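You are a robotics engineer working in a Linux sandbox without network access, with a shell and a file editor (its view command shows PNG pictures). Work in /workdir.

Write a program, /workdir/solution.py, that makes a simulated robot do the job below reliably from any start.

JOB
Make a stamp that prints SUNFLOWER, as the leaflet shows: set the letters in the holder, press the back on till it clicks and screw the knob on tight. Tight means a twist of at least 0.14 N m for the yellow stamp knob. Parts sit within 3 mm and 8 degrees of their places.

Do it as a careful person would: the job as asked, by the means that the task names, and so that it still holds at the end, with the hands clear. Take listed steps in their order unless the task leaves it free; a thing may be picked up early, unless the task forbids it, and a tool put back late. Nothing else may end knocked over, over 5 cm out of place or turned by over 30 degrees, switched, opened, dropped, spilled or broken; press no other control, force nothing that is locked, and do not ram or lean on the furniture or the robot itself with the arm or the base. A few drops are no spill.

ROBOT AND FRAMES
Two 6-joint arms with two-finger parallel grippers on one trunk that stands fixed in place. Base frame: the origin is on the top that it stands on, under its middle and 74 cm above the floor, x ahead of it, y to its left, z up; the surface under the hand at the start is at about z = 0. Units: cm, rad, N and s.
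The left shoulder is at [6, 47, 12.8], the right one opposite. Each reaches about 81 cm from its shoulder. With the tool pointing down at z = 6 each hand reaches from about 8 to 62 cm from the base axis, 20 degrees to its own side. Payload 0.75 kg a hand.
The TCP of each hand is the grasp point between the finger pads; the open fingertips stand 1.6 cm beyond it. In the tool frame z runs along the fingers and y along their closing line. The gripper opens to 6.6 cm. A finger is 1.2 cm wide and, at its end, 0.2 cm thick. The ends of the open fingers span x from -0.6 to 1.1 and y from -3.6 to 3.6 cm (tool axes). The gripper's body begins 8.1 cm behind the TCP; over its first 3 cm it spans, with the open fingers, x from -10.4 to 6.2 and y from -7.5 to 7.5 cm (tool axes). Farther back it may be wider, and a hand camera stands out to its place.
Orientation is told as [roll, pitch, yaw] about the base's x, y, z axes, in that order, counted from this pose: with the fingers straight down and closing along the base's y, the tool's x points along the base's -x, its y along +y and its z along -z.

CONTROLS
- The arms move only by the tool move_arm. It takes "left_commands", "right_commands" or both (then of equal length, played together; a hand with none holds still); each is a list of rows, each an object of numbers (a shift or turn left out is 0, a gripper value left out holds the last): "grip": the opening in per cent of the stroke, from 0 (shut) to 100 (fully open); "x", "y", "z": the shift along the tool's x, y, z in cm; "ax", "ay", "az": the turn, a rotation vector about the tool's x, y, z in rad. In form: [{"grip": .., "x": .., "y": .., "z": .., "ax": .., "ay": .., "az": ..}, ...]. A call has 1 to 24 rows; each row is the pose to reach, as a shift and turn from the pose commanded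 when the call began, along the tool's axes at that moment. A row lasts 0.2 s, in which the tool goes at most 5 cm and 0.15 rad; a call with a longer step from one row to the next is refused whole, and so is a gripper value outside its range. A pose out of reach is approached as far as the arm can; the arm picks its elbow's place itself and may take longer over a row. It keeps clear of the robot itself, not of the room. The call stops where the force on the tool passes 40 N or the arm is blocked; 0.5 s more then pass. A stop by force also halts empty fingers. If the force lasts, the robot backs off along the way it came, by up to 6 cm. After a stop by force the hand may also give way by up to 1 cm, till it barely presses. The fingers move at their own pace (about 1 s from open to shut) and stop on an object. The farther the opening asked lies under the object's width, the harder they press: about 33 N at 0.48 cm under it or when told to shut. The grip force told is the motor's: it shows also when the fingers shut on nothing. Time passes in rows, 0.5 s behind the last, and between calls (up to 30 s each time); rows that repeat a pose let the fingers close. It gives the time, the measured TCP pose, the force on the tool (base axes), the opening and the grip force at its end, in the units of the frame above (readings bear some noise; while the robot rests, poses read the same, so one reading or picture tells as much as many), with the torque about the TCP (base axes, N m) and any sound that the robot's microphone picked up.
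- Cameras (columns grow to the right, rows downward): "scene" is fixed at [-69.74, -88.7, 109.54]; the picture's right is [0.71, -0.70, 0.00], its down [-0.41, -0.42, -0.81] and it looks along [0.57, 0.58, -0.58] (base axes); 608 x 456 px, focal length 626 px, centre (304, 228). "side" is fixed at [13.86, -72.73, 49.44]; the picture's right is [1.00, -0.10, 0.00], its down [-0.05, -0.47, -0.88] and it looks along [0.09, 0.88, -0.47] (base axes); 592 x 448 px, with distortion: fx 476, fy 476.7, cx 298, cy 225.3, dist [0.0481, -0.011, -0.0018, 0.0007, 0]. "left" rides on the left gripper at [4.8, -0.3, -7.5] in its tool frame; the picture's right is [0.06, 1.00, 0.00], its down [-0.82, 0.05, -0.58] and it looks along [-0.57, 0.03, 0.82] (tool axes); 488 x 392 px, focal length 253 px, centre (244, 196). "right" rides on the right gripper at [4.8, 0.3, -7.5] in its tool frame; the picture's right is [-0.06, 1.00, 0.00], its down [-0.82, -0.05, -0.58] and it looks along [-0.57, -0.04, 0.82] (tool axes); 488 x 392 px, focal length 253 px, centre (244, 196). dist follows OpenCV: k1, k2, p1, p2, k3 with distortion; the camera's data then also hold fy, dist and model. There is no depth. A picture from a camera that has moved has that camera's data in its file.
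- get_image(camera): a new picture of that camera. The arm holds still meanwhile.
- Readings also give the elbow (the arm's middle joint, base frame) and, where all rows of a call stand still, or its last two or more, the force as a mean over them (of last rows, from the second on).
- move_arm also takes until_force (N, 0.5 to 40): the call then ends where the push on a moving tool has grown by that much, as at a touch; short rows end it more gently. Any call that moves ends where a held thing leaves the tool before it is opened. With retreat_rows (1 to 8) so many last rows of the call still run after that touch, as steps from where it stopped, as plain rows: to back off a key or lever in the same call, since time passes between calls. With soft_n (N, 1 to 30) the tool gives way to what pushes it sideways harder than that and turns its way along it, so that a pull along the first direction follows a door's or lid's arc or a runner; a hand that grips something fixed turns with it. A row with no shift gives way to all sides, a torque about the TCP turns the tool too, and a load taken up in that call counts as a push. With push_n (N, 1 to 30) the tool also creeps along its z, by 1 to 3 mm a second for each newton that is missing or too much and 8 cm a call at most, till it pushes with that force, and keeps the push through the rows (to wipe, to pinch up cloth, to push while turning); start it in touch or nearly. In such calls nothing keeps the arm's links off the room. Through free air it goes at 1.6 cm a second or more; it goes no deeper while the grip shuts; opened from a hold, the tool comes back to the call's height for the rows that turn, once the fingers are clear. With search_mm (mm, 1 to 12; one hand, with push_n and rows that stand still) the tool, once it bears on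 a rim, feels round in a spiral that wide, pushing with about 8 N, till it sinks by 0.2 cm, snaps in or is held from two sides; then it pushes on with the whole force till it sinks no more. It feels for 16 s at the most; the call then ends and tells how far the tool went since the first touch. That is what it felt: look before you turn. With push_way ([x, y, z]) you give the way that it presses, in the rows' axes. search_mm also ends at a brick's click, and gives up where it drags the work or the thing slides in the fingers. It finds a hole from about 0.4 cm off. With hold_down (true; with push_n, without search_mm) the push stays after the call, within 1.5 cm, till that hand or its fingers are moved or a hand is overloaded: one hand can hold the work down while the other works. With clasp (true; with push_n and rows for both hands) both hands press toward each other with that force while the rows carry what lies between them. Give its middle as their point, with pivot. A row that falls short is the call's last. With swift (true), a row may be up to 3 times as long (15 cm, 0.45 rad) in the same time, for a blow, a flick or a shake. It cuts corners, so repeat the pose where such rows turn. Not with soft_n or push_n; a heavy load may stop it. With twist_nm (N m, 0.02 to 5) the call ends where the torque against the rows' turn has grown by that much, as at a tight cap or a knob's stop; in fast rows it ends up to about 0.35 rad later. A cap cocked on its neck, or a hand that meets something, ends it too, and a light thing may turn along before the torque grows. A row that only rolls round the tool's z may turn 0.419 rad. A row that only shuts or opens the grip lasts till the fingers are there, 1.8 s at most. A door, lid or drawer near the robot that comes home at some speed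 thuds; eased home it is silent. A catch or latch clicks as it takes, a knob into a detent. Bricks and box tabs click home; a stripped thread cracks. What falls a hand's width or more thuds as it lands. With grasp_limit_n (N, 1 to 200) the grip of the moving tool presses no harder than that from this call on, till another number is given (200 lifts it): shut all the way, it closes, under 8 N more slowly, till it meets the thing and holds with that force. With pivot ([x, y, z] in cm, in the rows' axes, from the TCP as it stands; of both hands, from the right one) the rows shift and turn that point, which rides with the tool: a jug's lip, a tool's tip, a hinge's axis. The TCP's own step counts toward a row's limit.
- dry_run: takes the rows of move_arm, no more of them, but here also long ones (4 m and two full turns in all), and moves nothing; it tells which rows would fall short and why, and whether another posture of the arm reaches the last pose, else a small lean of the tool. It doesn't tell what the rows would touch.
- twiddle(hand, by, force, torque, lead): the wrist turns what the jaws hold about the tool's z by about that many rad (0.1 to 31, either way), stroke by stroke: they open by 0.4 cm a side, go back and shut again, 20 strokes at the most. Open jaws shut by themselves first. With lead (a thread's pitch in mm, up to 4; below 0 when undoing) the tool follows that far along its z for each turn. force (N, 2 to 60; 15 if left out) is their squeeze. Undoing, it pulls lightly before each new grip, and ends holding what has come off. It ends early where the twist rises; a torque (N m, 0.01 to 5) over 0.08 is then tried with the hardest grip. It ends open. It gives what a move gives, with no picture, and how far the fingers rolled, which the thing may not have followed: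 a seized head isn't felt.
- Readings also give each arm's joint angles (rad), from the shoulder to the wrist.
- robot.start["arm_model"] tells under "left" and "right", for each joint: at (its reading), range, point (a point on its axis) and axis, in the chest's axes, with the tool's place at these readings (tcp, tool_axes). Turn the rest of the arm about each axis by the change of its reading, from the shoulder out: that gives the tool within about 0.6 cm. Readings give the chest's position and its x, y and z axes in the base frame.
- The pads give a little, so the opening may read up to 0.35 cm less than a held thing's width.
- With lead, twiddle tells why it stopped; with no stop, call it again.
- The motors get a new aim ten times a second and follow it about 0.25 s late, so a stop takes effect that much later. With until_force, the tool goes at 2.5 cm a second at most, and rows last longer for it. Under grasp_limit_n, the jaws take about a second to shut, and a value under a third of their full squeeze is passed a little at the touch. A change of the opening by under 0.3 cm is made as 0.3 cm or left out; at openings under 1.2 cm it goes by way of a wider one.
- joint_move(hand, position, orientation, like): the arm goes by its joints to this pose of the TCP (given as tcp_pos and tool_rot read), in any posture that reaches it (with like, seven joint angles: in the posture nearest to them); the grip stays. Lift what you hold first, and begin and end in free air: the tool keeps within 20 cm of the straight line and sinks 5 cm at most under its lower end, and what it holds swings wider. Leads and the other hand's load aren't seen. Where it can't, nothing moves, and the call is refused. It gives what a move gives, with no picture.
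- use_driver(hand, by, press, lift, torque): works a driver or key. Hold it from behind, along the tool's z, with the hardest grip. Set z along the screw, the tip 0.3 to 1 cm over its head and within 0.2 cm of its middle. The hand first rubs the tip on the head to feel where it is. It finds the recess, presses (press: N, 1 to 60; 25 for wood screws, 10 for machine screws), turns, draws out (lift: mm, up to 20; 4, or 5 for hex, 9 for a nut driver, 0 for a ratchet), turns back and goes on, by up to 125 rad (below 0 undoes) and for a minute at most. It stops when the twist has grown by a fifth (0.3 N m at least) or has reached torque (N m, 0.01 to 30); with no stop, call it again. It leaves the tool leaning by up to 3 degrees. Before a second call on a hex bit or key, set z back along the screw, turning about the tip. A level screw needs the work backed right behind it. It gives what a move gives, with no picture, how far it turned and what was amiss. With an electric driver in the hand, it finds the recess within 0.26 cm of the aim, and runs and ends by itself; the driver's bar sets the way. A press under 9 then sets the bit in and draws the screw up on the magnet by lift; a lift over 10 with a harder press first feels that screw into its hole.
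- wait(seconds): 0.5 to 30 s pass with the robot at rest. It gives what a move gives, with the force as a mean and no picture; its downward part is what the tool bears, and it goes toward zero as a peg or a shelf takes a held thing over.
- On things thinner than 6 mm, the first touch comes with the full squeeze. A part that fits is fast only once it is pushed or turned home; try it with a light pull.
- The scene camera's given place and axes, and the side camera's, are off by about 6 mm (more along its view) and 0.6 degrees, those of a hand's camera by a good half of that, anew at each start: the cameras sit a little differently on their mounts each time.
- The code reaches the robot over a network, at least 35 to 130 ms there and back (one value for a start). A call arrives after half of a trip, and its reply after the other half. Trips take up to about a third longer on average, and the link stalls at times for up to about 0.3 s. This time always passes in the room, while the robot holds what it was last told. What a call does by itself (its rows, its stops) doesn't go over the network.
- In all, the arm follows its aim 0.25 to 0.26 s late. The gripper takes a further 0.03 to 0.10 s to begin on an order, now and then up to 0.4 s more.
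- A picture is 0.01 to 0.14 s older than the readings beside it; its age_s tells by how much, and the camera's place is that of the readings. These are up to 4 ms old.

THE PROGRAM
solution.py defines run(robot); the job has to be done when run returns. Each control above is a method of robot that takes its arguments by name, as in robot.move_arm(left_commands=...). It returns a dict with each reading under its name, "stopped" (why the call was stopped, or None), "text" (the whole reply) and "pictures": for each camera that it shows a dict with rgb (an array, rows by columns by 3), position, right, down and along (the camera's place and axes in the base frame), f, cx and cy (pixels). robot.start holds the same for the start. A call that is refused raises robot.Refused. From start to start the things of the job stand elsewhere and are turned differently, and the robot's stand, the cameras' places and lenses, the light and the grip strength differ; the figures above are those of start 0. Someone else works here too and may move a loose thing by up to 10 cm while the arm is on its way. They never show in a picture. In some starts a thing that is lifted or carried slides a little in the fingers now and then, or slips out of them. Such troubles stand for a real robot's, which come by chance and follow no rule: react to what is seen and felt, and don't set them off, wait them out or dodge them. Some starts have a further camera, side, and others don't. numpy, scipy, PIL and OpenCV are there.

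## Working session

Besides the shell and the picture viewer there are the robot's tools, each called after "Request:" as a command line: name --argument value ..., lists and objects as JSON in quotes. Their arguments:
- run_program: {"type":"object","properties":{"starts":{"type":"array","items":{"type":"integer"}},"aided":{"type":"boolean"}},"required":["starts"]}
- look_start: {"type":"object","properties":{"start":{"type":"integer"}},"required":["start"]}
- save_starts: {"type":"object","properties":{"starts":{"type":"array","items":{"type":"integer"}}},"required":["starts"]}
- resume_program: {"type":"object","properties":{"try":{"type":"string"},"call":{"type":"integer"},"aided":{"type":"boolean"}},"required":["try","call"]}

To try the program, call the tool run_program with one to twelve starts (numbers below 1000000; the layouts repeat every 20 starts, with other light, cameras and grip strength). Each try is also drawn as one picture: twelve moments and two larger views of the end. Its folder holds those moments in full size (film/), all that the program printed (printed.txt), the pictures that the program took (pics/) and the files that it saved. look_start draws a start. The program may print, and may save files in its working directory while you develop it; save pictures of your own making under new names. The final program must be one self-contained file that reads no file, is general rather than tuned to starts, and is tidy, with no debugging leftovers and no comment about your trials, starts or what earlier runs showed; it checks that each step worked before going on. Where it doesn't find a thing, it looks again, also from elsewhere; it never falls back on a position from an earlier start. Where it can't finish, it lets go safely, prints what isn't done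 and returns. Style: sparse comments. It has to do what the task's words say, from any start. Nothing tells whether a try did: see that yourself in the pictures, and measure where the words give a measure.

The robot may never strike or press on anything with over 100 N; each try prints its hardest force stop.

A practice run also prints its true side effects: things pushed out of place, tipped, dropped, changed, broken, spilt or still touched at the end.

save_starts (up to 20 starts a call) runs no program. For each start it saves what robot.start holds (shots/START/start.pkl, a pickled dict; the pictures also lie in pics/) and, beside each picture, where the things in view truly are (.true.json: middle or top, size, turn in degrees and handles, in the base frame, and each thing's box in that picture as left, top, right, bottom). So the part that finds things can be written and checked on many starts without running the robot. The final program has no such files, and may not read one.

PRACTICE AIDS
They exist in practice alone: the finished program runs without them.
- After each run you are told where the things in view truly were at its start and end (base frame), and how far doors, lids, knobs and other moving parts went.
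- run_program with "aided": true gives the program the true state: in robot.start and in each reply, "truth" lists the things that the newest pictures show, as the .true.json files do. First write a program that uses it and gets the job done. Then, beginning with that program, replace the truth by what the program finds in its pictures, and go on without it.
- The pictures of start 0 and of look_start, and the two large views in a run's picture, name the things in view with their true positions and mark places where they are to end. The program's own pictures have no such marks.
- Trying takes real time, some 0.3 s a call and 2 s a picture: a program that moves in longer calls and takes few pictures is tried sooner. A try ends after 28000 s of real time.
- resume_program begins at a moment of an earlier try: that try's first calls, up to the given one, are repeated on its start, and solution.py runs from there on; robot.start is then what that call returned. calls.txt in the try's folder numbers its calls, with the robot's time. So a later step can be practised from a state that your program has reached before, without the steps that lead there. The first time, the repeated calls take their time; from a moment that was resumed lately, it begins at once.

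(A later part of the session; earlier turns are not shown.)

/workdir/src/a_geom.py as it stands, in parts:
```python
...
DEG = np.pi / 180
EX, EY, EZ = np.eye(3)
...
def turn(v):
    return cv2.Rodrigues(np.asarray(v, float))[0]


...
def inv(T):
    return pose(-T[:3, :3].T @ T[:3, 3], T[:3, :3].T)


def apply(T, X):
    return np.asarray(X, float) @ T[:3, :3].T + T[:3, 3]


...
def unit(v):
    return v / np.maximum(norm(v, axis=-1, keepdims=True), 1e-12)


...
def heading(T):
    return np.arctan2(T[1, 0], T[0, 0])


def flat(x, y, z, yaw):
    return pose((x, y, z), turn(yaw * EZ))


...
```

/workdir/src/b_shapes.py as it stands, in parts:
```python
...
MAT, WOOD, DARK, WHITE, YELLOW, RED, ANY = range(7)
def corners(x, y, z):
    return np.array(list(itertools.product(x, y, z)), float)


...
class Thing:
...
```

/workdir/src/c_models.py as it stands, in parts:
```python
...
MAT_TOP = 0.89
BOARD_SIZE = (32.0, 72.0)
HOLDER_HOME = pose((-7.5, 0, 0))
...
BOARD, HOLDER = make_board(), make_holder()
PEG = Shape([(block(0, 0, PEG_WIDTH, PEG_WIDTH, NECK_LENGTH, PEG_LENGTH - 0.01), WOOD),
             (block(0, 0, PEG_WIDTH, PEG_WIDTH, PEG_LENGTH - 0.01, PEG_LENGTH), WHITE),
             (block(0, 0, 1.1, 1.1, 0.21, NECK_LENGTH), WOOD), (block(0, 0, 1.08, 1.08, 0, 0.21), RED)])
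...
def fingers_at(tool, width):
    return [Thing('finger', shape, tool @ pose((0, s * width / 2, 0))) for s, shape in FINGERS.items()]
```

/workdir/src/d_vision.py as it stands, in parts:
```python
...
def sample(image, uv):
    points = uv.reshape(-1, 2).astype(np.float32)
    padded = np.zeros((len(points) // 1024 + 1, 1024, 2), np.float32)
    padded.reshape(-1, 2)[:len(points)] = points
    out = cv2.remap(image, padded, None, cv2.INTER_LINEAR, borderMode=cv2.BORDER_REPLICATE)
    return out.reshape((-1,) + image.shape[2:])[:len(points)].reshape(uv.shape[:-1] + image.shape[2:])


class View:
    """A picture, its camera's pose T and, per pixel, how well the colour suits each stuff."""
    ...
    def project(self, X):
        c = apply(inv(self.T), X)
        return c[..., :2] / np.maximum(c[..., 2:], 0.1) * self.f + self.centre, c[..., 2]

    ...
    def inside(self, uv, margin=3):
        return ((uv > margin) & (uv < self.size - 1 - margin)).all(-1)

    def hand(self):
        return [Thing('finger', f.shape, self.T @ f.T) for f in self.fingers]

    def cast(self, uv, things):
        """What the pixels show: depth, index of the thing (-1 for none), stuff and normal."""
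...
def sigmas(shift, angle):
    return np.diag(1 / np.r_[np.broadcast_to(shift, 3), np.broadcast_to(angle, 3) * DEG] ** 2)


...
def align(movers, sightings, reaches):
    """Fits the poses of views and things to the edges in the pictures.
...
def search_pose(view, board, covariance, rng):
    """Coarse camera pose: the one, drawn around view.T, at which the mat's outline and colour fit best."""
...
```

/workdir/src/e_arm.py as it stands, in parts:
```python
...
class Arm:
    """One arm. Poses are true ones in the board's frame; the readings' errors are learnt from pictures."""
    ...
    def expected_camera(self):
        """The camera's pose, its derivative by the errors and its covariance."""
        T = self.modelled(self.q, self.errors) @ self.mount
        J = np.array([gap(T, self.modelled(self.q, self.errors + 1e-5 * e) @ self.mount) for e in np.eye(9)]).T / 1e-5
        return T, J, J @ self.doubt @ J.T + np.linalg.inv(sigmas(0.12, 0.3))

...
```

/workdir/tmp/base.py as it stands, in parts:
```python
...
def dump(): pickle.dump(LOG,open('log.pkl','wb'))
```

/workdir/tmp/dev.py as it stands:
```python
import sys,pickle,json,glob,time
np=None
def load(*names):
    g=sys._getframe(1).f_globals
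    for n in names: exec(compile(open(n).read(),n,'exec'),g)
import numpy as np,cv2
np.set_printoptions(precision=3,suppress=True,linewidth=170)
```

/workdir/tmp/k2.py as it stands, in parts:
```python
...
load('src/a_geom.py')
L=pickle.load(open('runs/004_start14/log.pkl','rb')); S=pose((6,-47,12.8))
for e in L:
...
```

View /workdir/tmp/a.png

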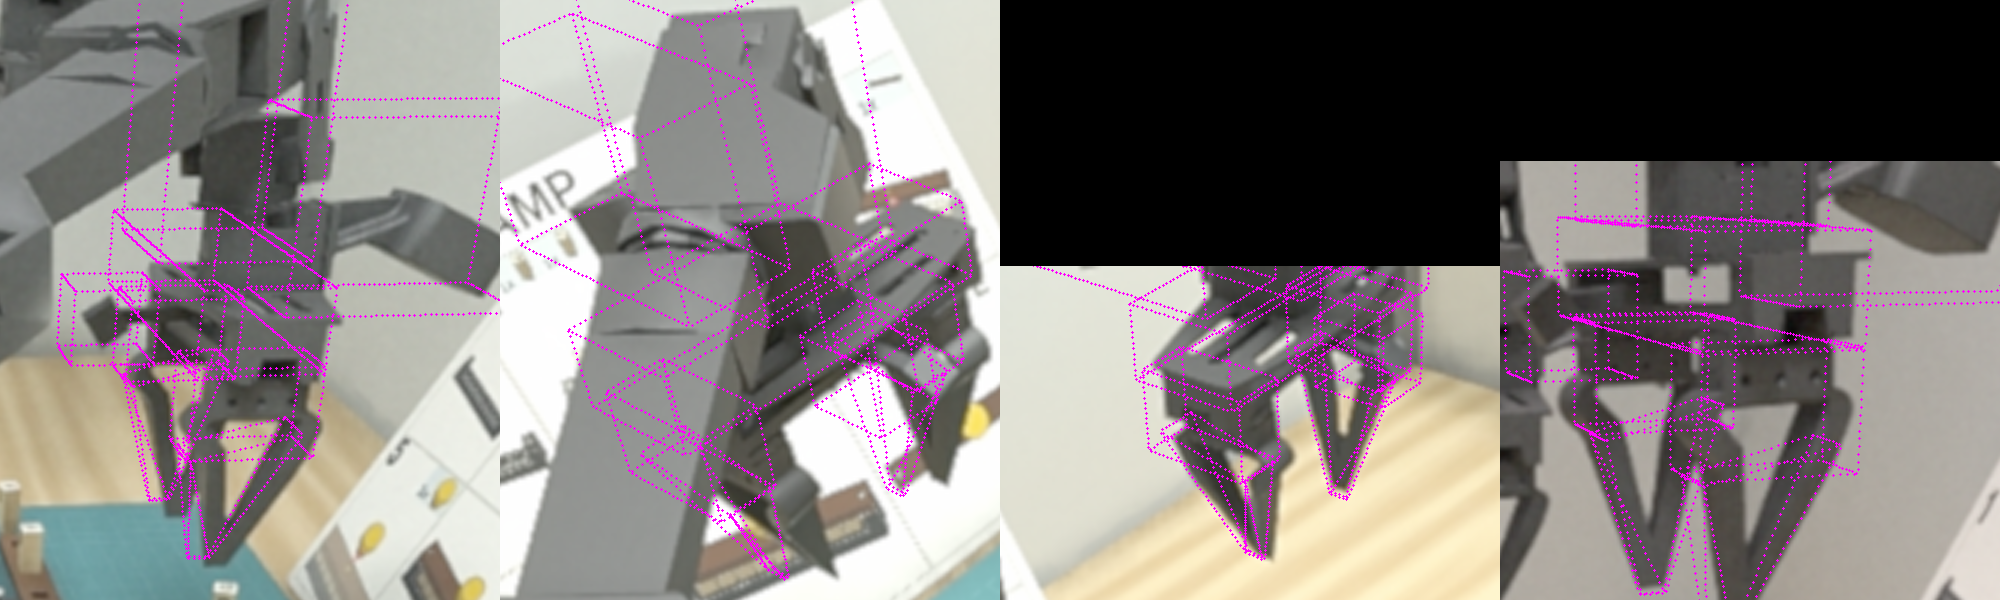

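```bash
cd /workdir; cat > src/f_find.py <<'E'


# ---------------------------------------------------------- finding things

def find_board(pictures):
    """The board's pose in the base frame: the rectangle that holds most mat and least table."""
    x, y = np.meshgrid(np.arange(-20, 90, 0.5), np.arange(-80, 80, 0.5))
    votes = np.zeros(x.shape, np.float32)
    for name, picture in pictures.items():
        view = View(picture)
        uv, depth = view.project(np.dstack([x, y, np.full_like(x, MAT_TOP)]))
        vote = sample(view.suits[..., MAT] - view.suits[..., WOOD], uv) * (view.inside(uv) & (depth > 1))
        votes += vote * (0.3 if name in ('left', 'right') else 1)
    best = (-np.inf, None)
    for yaw in np.arange(-20, 21, 2) * DEG:
        M = cv2.getRotationMatrix2D((110, 160), yaw / DEG, 1)
        score = cv2.blur(cv2.warpAffine(votes, M, votes.shape[::-1]), [int(2 * s) + 1 for s in BOARD_SIZE])
        _, top, _, at = cv2.minMaxLoc(score)
        u, v = cv2.invertAffineTransform(M) @ (*at, 1)
        best = max(best, (top * (1 - 0.3 * abs(yaw)), (u / 2 - 20, v / 2 - 80, 0, yaw)))
    return flat(*best[1])
E
cat > tmp/c1.py <<'E'
from dev import *
load('src/a_geom.py','src/b_shapes.py','src/c_models.py','src/d_vision.py','src/e_arm.py','src/f_find.py')
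out=[]
for k in range(20):
    st=pickle.load(open(f'shots/{k}/start.pkl','rb')); T={}
    for f in glob.glob(f'shots/{k}/pics/*.true.json'):
        j=json.load(open(f))
        for t in (j['things'] if isinstance(j,dict) else j): T[t['name']]=t
    B=np.r_[T['stamp board']['centre'][:2],0]; t0=time.time(); F=find_board(st['pictures']); s=f'{k} {(F[:3,3]-B)[:2]} {heading(F)/DEG:.0f} {time.time()-t0:.1f}s'
    class R: start=st
    for side in('left','right'):
        a=Arm(R,side,inv(F)); v=View(st['pictures'][side]); v.fingers=fingers_at(inv(a.mount),a.width); P,J,C=a.expected_camera(); v.T=P
        sc=[Thing('board',BOARD,np.eye(4)),Thing('holder',HOLDER,HOLDER_HOME)]
        v.T=search_pose(v,sc[0],C,np.random.default_rng(0)); H,sh=align([(v,P,np.linalg.inv(C))],[(v,t,sc) for t in sc],(8,5,3,2,1.5)); s+=f' | {sh[0].round(2)}'
        out.append(dict(k=k,side=side,pic=st['pictures'][side],T=v.T,mount=a.mount,w=a.width,truth=T,B=B,share=sh[0,0]))
    print(s)
pickle.dump(out,open('tmp/starts.pkl','wb'))
E
python tmp/c1.py
```

```text
0 [0. 0.] 0 0.1s | [  0.63 534.  ] | [  0.77 547.  ]
1 [-0.5  0.5] 0 0.0s | [  0.67 536.  ] | [  0.71 506.  ]
2 [0.  0.5] 0 0.0s | [  0.61 500.  ] | [  0.72 566.  ]
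3 [0. 0.] 0 0.0s | [  0.75 584.  ] | [  0.72 473.  ]
4 [0.5 0.5] 0 0.0s | [  0.69 546.  ] | [  0.68 500.  ]
5 [0.5 0. ] 0 0.0s | [  0.76 781.  ] | [  0.72 497.  ]
6 [0.  0.5] 0 0.0s | [  0.79 707.  ] | [  0.66 486.  ]
7 [0.  0.5] 0 0.0s | [  0.77 648.  ] | [  0.78 551.  ]
8 [-1.  -1.5] 0 0.0s | [  0.77 555.  ] | [  0.57 416.  ]
9 [0. 1.] 0 0.0s | [  0.78 593.  ] | [  0.62 459.  ]
10 [0. 0.] 0 0.0s | [  0.71 587.  ] | [  0.68 481.  ]
11 [0.  0.5] 0 0.0s | [  0.74 580.  ] | [  0.73 592.  ]
12 [ 0.  -0.5] 0 0.0s | [  0.76 618.  ] | [  0.76 545.  ]
13 [-0.5 -2. ] 0 0.0s | [  0.67 467.  ] | [  0.69 487.  ]
14 [1.  0.5] 0 0.0s | [  0.72 562.  ] | [  0.71 509.  ]
15 [0.  0.5] 0 0.0s | [  0.76 571.  ] | [  0.73 422.  ]
16 [0.5 0.5] 0 0.0s | [  0.72 636.  ] | [  0.74 567.  ]
17 [-0.5 -2. ] 0 0.0s | [  0.72 459.  ] | [  0.7 584. ]
18 [0.5 0. ] 0 0.0s | [  0.78 545.  ] | [  0.75 556.  ]
19 [-1. -1.] 0 0.0s | [  0.75 723.  ] | [  0.75 493.  ]
```

```bash
cd /workdir; cat > tmp/c2.py <<'E'
from dev import *
load('src/a_geom.py','src/b_shapes.py','src/c_models.py','src/d_vision.py')
import collections
S=collections.defaultdict(list)
for e in pickle.load(open('tmp/starts.pkl','rb')):
    v=View(e['pic']); v.T=e['T']; v.fingers=fingers_at(inv(e['mount']),e['w']); sc=[Thing('board',BOARD,np.eye(4)),Thing('holder',HOLDER,HOLDER_HOME)]
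    def col(X,fn=np.median):
        uv,d=v.project(np.array(X,float)); k=v.inside(uv,5)&(d>1)
        if k.sum(): k[k]=v.cast(uv[k],v.hand())[1]<0
        if k.sum()<len(k)*.6 and len(k)<200 or not k.sum(): return None
        return np.log(sample(v.rgb,uv[k])+8)
    f=lambda c:np.c_[c[:,0]-c[:,1],c[:,0]-c[:,2],c[:,1]]
    m=np.median(f(col(corners(np.arange(-15,15),np.arange(-33,33),[.9]))),0); S['mat'].append(m)
    t=col(corners(np.arange(-26,-18,.5),np.arange(-33,33),[0]))
    if t is not None and len(t)>50: S['table'].append(np.median(f(t),0)); S['table5'].append(np.percentile(f(t),5,axis=0))
    for n,t in e['truth'].items():
        p=np.array(t['centre'])-e['B']; R=turn((t['yaw']+90)*DEG*EZ)
        if 'peg' in n and t['tilt']<5:
            c=col(p+corners([-.5,.5],[-.5,.5],[2.1])@R.T)
            if c is not None: S['label'].append(np.median(f(c),0))
            d=v.T[:3,3]-p; nn=max([R[:,0],-R[:,0],R[:,1],-R[:,1]],key=lambda a:a@d)
            if nn@unit(d)>.5:
                c=col([p+nn*.75+[0,0,z] for z in(-.8,-.5,0)])
                if c is not None: S['side'].append(np.median(f(c),0))
                c=col([p+nn*.54+[0,0,z] for z in(-2.2,-2.15,-2.1,-2.05,-2)])
                if c is not None and nn@unit(d)>.6: S['red'].append(f(c)[f(c)[:,0].argmax()])
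        if 'back' in n:
            c=col(p+corners([0],[-7,-5,-3,3,5,7],[.1])@R.T)
            if c is not None: S['back'].append(np.median(f(c),0))
        if 'knob' in n:
            c=col(p+corners([-.7,.7],[-.7,.7],[1.6]))
            if c is not None: S['knob'].append(np.median(f(c),0))
for n,a in S.items():
    a=np.array(a); print(n,len(a),'R-G',np.percentile(a[:,0],[0,5,50,95,100]).round(2),'R-B',np.percentile(a[:,1],[0,5,50,95,100]).round(2),'G',np.percentile(a[:,2],[0,5,50,95,100]).round(2))
E
python tmp/c2.py
```

```text
mat 40 R-G [-0.59 -0.59 -0.54 -0.47 -0.46] R-B [-0.71 -0.65 -0.57 -0.47 -0.45] G [4.53 4.6  4.8  4.99 5.06]
label 139 R-G [-0.07 -0.05 -0.01  0.02  0.06] R-B [-0.08 -0.03  0.01  0.11  0.17] G [5.21 5.36 5.52 5.57 5.57]
side 43 R-G [-0.02 -0.    0.05  0.14  0.15] R-B [0.17 0.22 0.35 0.45 0.49] G [4.07 4.24 4.53 4.76 4.85]
red 15 R-G [-0.32 -0.3  -0.14  0.24  0.25] R-B [-0.33 -0.28 -0.03  0.42  0.45] G [3.91 4.   4.22 4.38 4.39]
knob 22 R-G [-0.    0.    0.11  0.15  0.16] R-B [0.51 0.92 1.26 1.46 1.48] G [5.06 5.1  5.37 5.56 5.57]
back 24 R-G [0.2  0.2  0.25 0.28 0.29] R-B [0.36 0.37 0.48 0.56 0.57] G [4.21 4.37 4.63 4.82 4.88]
```

```bash
cd /workdir; cat > tmp/c3.py <<'E'
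from dev import *
load('src/a_geom.py','src/b_shapes.py','src/c_models.py','src/d_vision.py')
import collections
S=collections.defaultdict(list); N=48
g=(np.arange(N)+.5)/N*1.49-.745; U,V=np.meshgrid(g,g)
for run in('004_start14','003_start0','003_start17'):
  try: L=pickle.load(open(f'runs/{run}/log.pkl','rb'))
  except Exception as x: print(x); continue
  for e in L:
    if 'T' not in e or 'mount' not in e: continue
    v=View(e['pic']); v.T=e['T']; v.fingers=fingers_at(inv(e['mount']),e['w']); sc=[Thing('board',BOARD,np.eye(4))]
    for n,t in e['truth'].items():
        if 'peg' not in n or t['tilt']>5: continue
        p=np.array(t['centre'])-e['B']; P=Thing(n,PEG,flat(p[0],p[1],p[2]-2.2,(t['yaw']+90)*DEG)); uv,d=v.project(apply(P.T,corners([-.7,.7],[-.7,.7],[4.3])))
        if not v.inside(uv,5).all() or d.max()>20 or d.min()<1 or (v.cast(uv,v.hand())[1]>=0).any(): continue
        H,sh=align([(P,P.T,sigmas((.1,.1,.05),(.1,.1,1)))],[(v,P,sc)],(3,2,1.5))
        if sh[0,0]<.6: continue
        S[n[7]].append((d.mean(),sample(v.rgb,v.project(apply(P.T,np.dstack([-V,-U,0*U+4.3])))[0]).mean(2),sample(v.rgb,v.project(apply(P.T,np.dstack([0*U-.745,-U,3.555-V])))[0]).mean(2),(apply(inv(P.T),v.T[:3,3])[0]<-4)))
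ims=[];im2=[];G={}
for n in 'sunflowerady':
    a=sorted(S[n],key=lambda x:x[0]); print(n,[round(x[0]) for x in a][:6],end='; ')
    if not a: continue
    m=np.mean([x[1]/np.percentile(x[1],90) for x in a[:3]],0); ims.append(m); G[n]=m
    b=[x[2]/np.percentile(x[2],90) for x in a if x[3]]; im2.append(b[0] if b else m*0)
pickle.dump(G,open('tmp/glyphs.pkl','wb'))
cv2.imwrite('tmp/a.png',cv2.resize((np.vstack([np.hstack(ims),np.hstack(im2)])*230).clip(0,255).astype(np.uint8),None,fx=3.3,fy=3.3,interpolation=cv2.INTER_CUBIC))
E
python tmp/c3.py
```

```text
s [13, 16, 19]; u []; n []; f [11]; l [12, 13, 13, 15, 18, 19]; o [12, 13, 13]; w [12, 12]; e [12, 12, 14, 15, 15, 15]; r [10, 11, 11, 13, 13, 13]; a [11, 14, 14]; d [12]; y [9, 10, 12, 12, 12]; 
```

View /workdir/tmp/a.png

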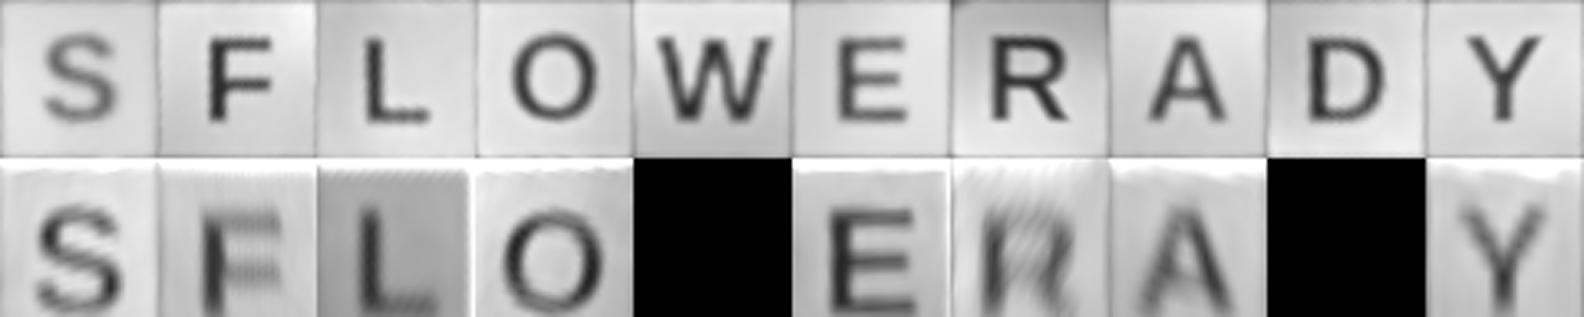

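```bash
cd /workdir; cat > tmp/c4.py <<'E'
from dev import *
load('src/a_geom.py','src/b_shapes.py','src/c_models.py','src/d_vision.py')
ims=[]
L=pickle.load(open(f'runs/004_start14/log.pkl','rb'))+pickle.load(open('tmp/starts.pkl','rb'))
for e in L:
    v=View(e['pic']); v.T=e['T']; v.fingers=fingers_at(inv(e['mount']),e['w'])
    for n,t in e['truth'].items():
        if 'peg' not in n or t['tilt']<5: continue
        p=np.array(t['centre'])-e['B']; uv,d=v.project(p[None])
        if not v.inside(uv,20).all() or d[0]<1 or (v.cast(uv,v.hand())[1]>=0).any(): continue
        r=int(3.5*253/d[0]); im=cv2.getRectSubPix(e['pic']['rgb'],(2*r,2*r),tuple(uv[0])); im=cv2.resize(im[::-1,::-1,::-1],(200,200),interpolation=cv2.INTER_CUBIC)
        f=np.log(im+8.); rg=f[...,2]-f[...,1]
        cv2.putText(im,f'{n[7]} {d[0]:.0f} {rg.max():.2f}',(3,12),0,.45,(255,0,0)); ims.append(im)
print(len(ims)); ims=ims[:27]
while len(ims)%9: ims.append(ims[0]*0)
cv2.imwrite('tmp/a.png',np.vstack([np.hstack(ims[i:i+9]) for i in range(0,len(ims),9)]))
E
python tmp/c4.py
```

```text
33
```

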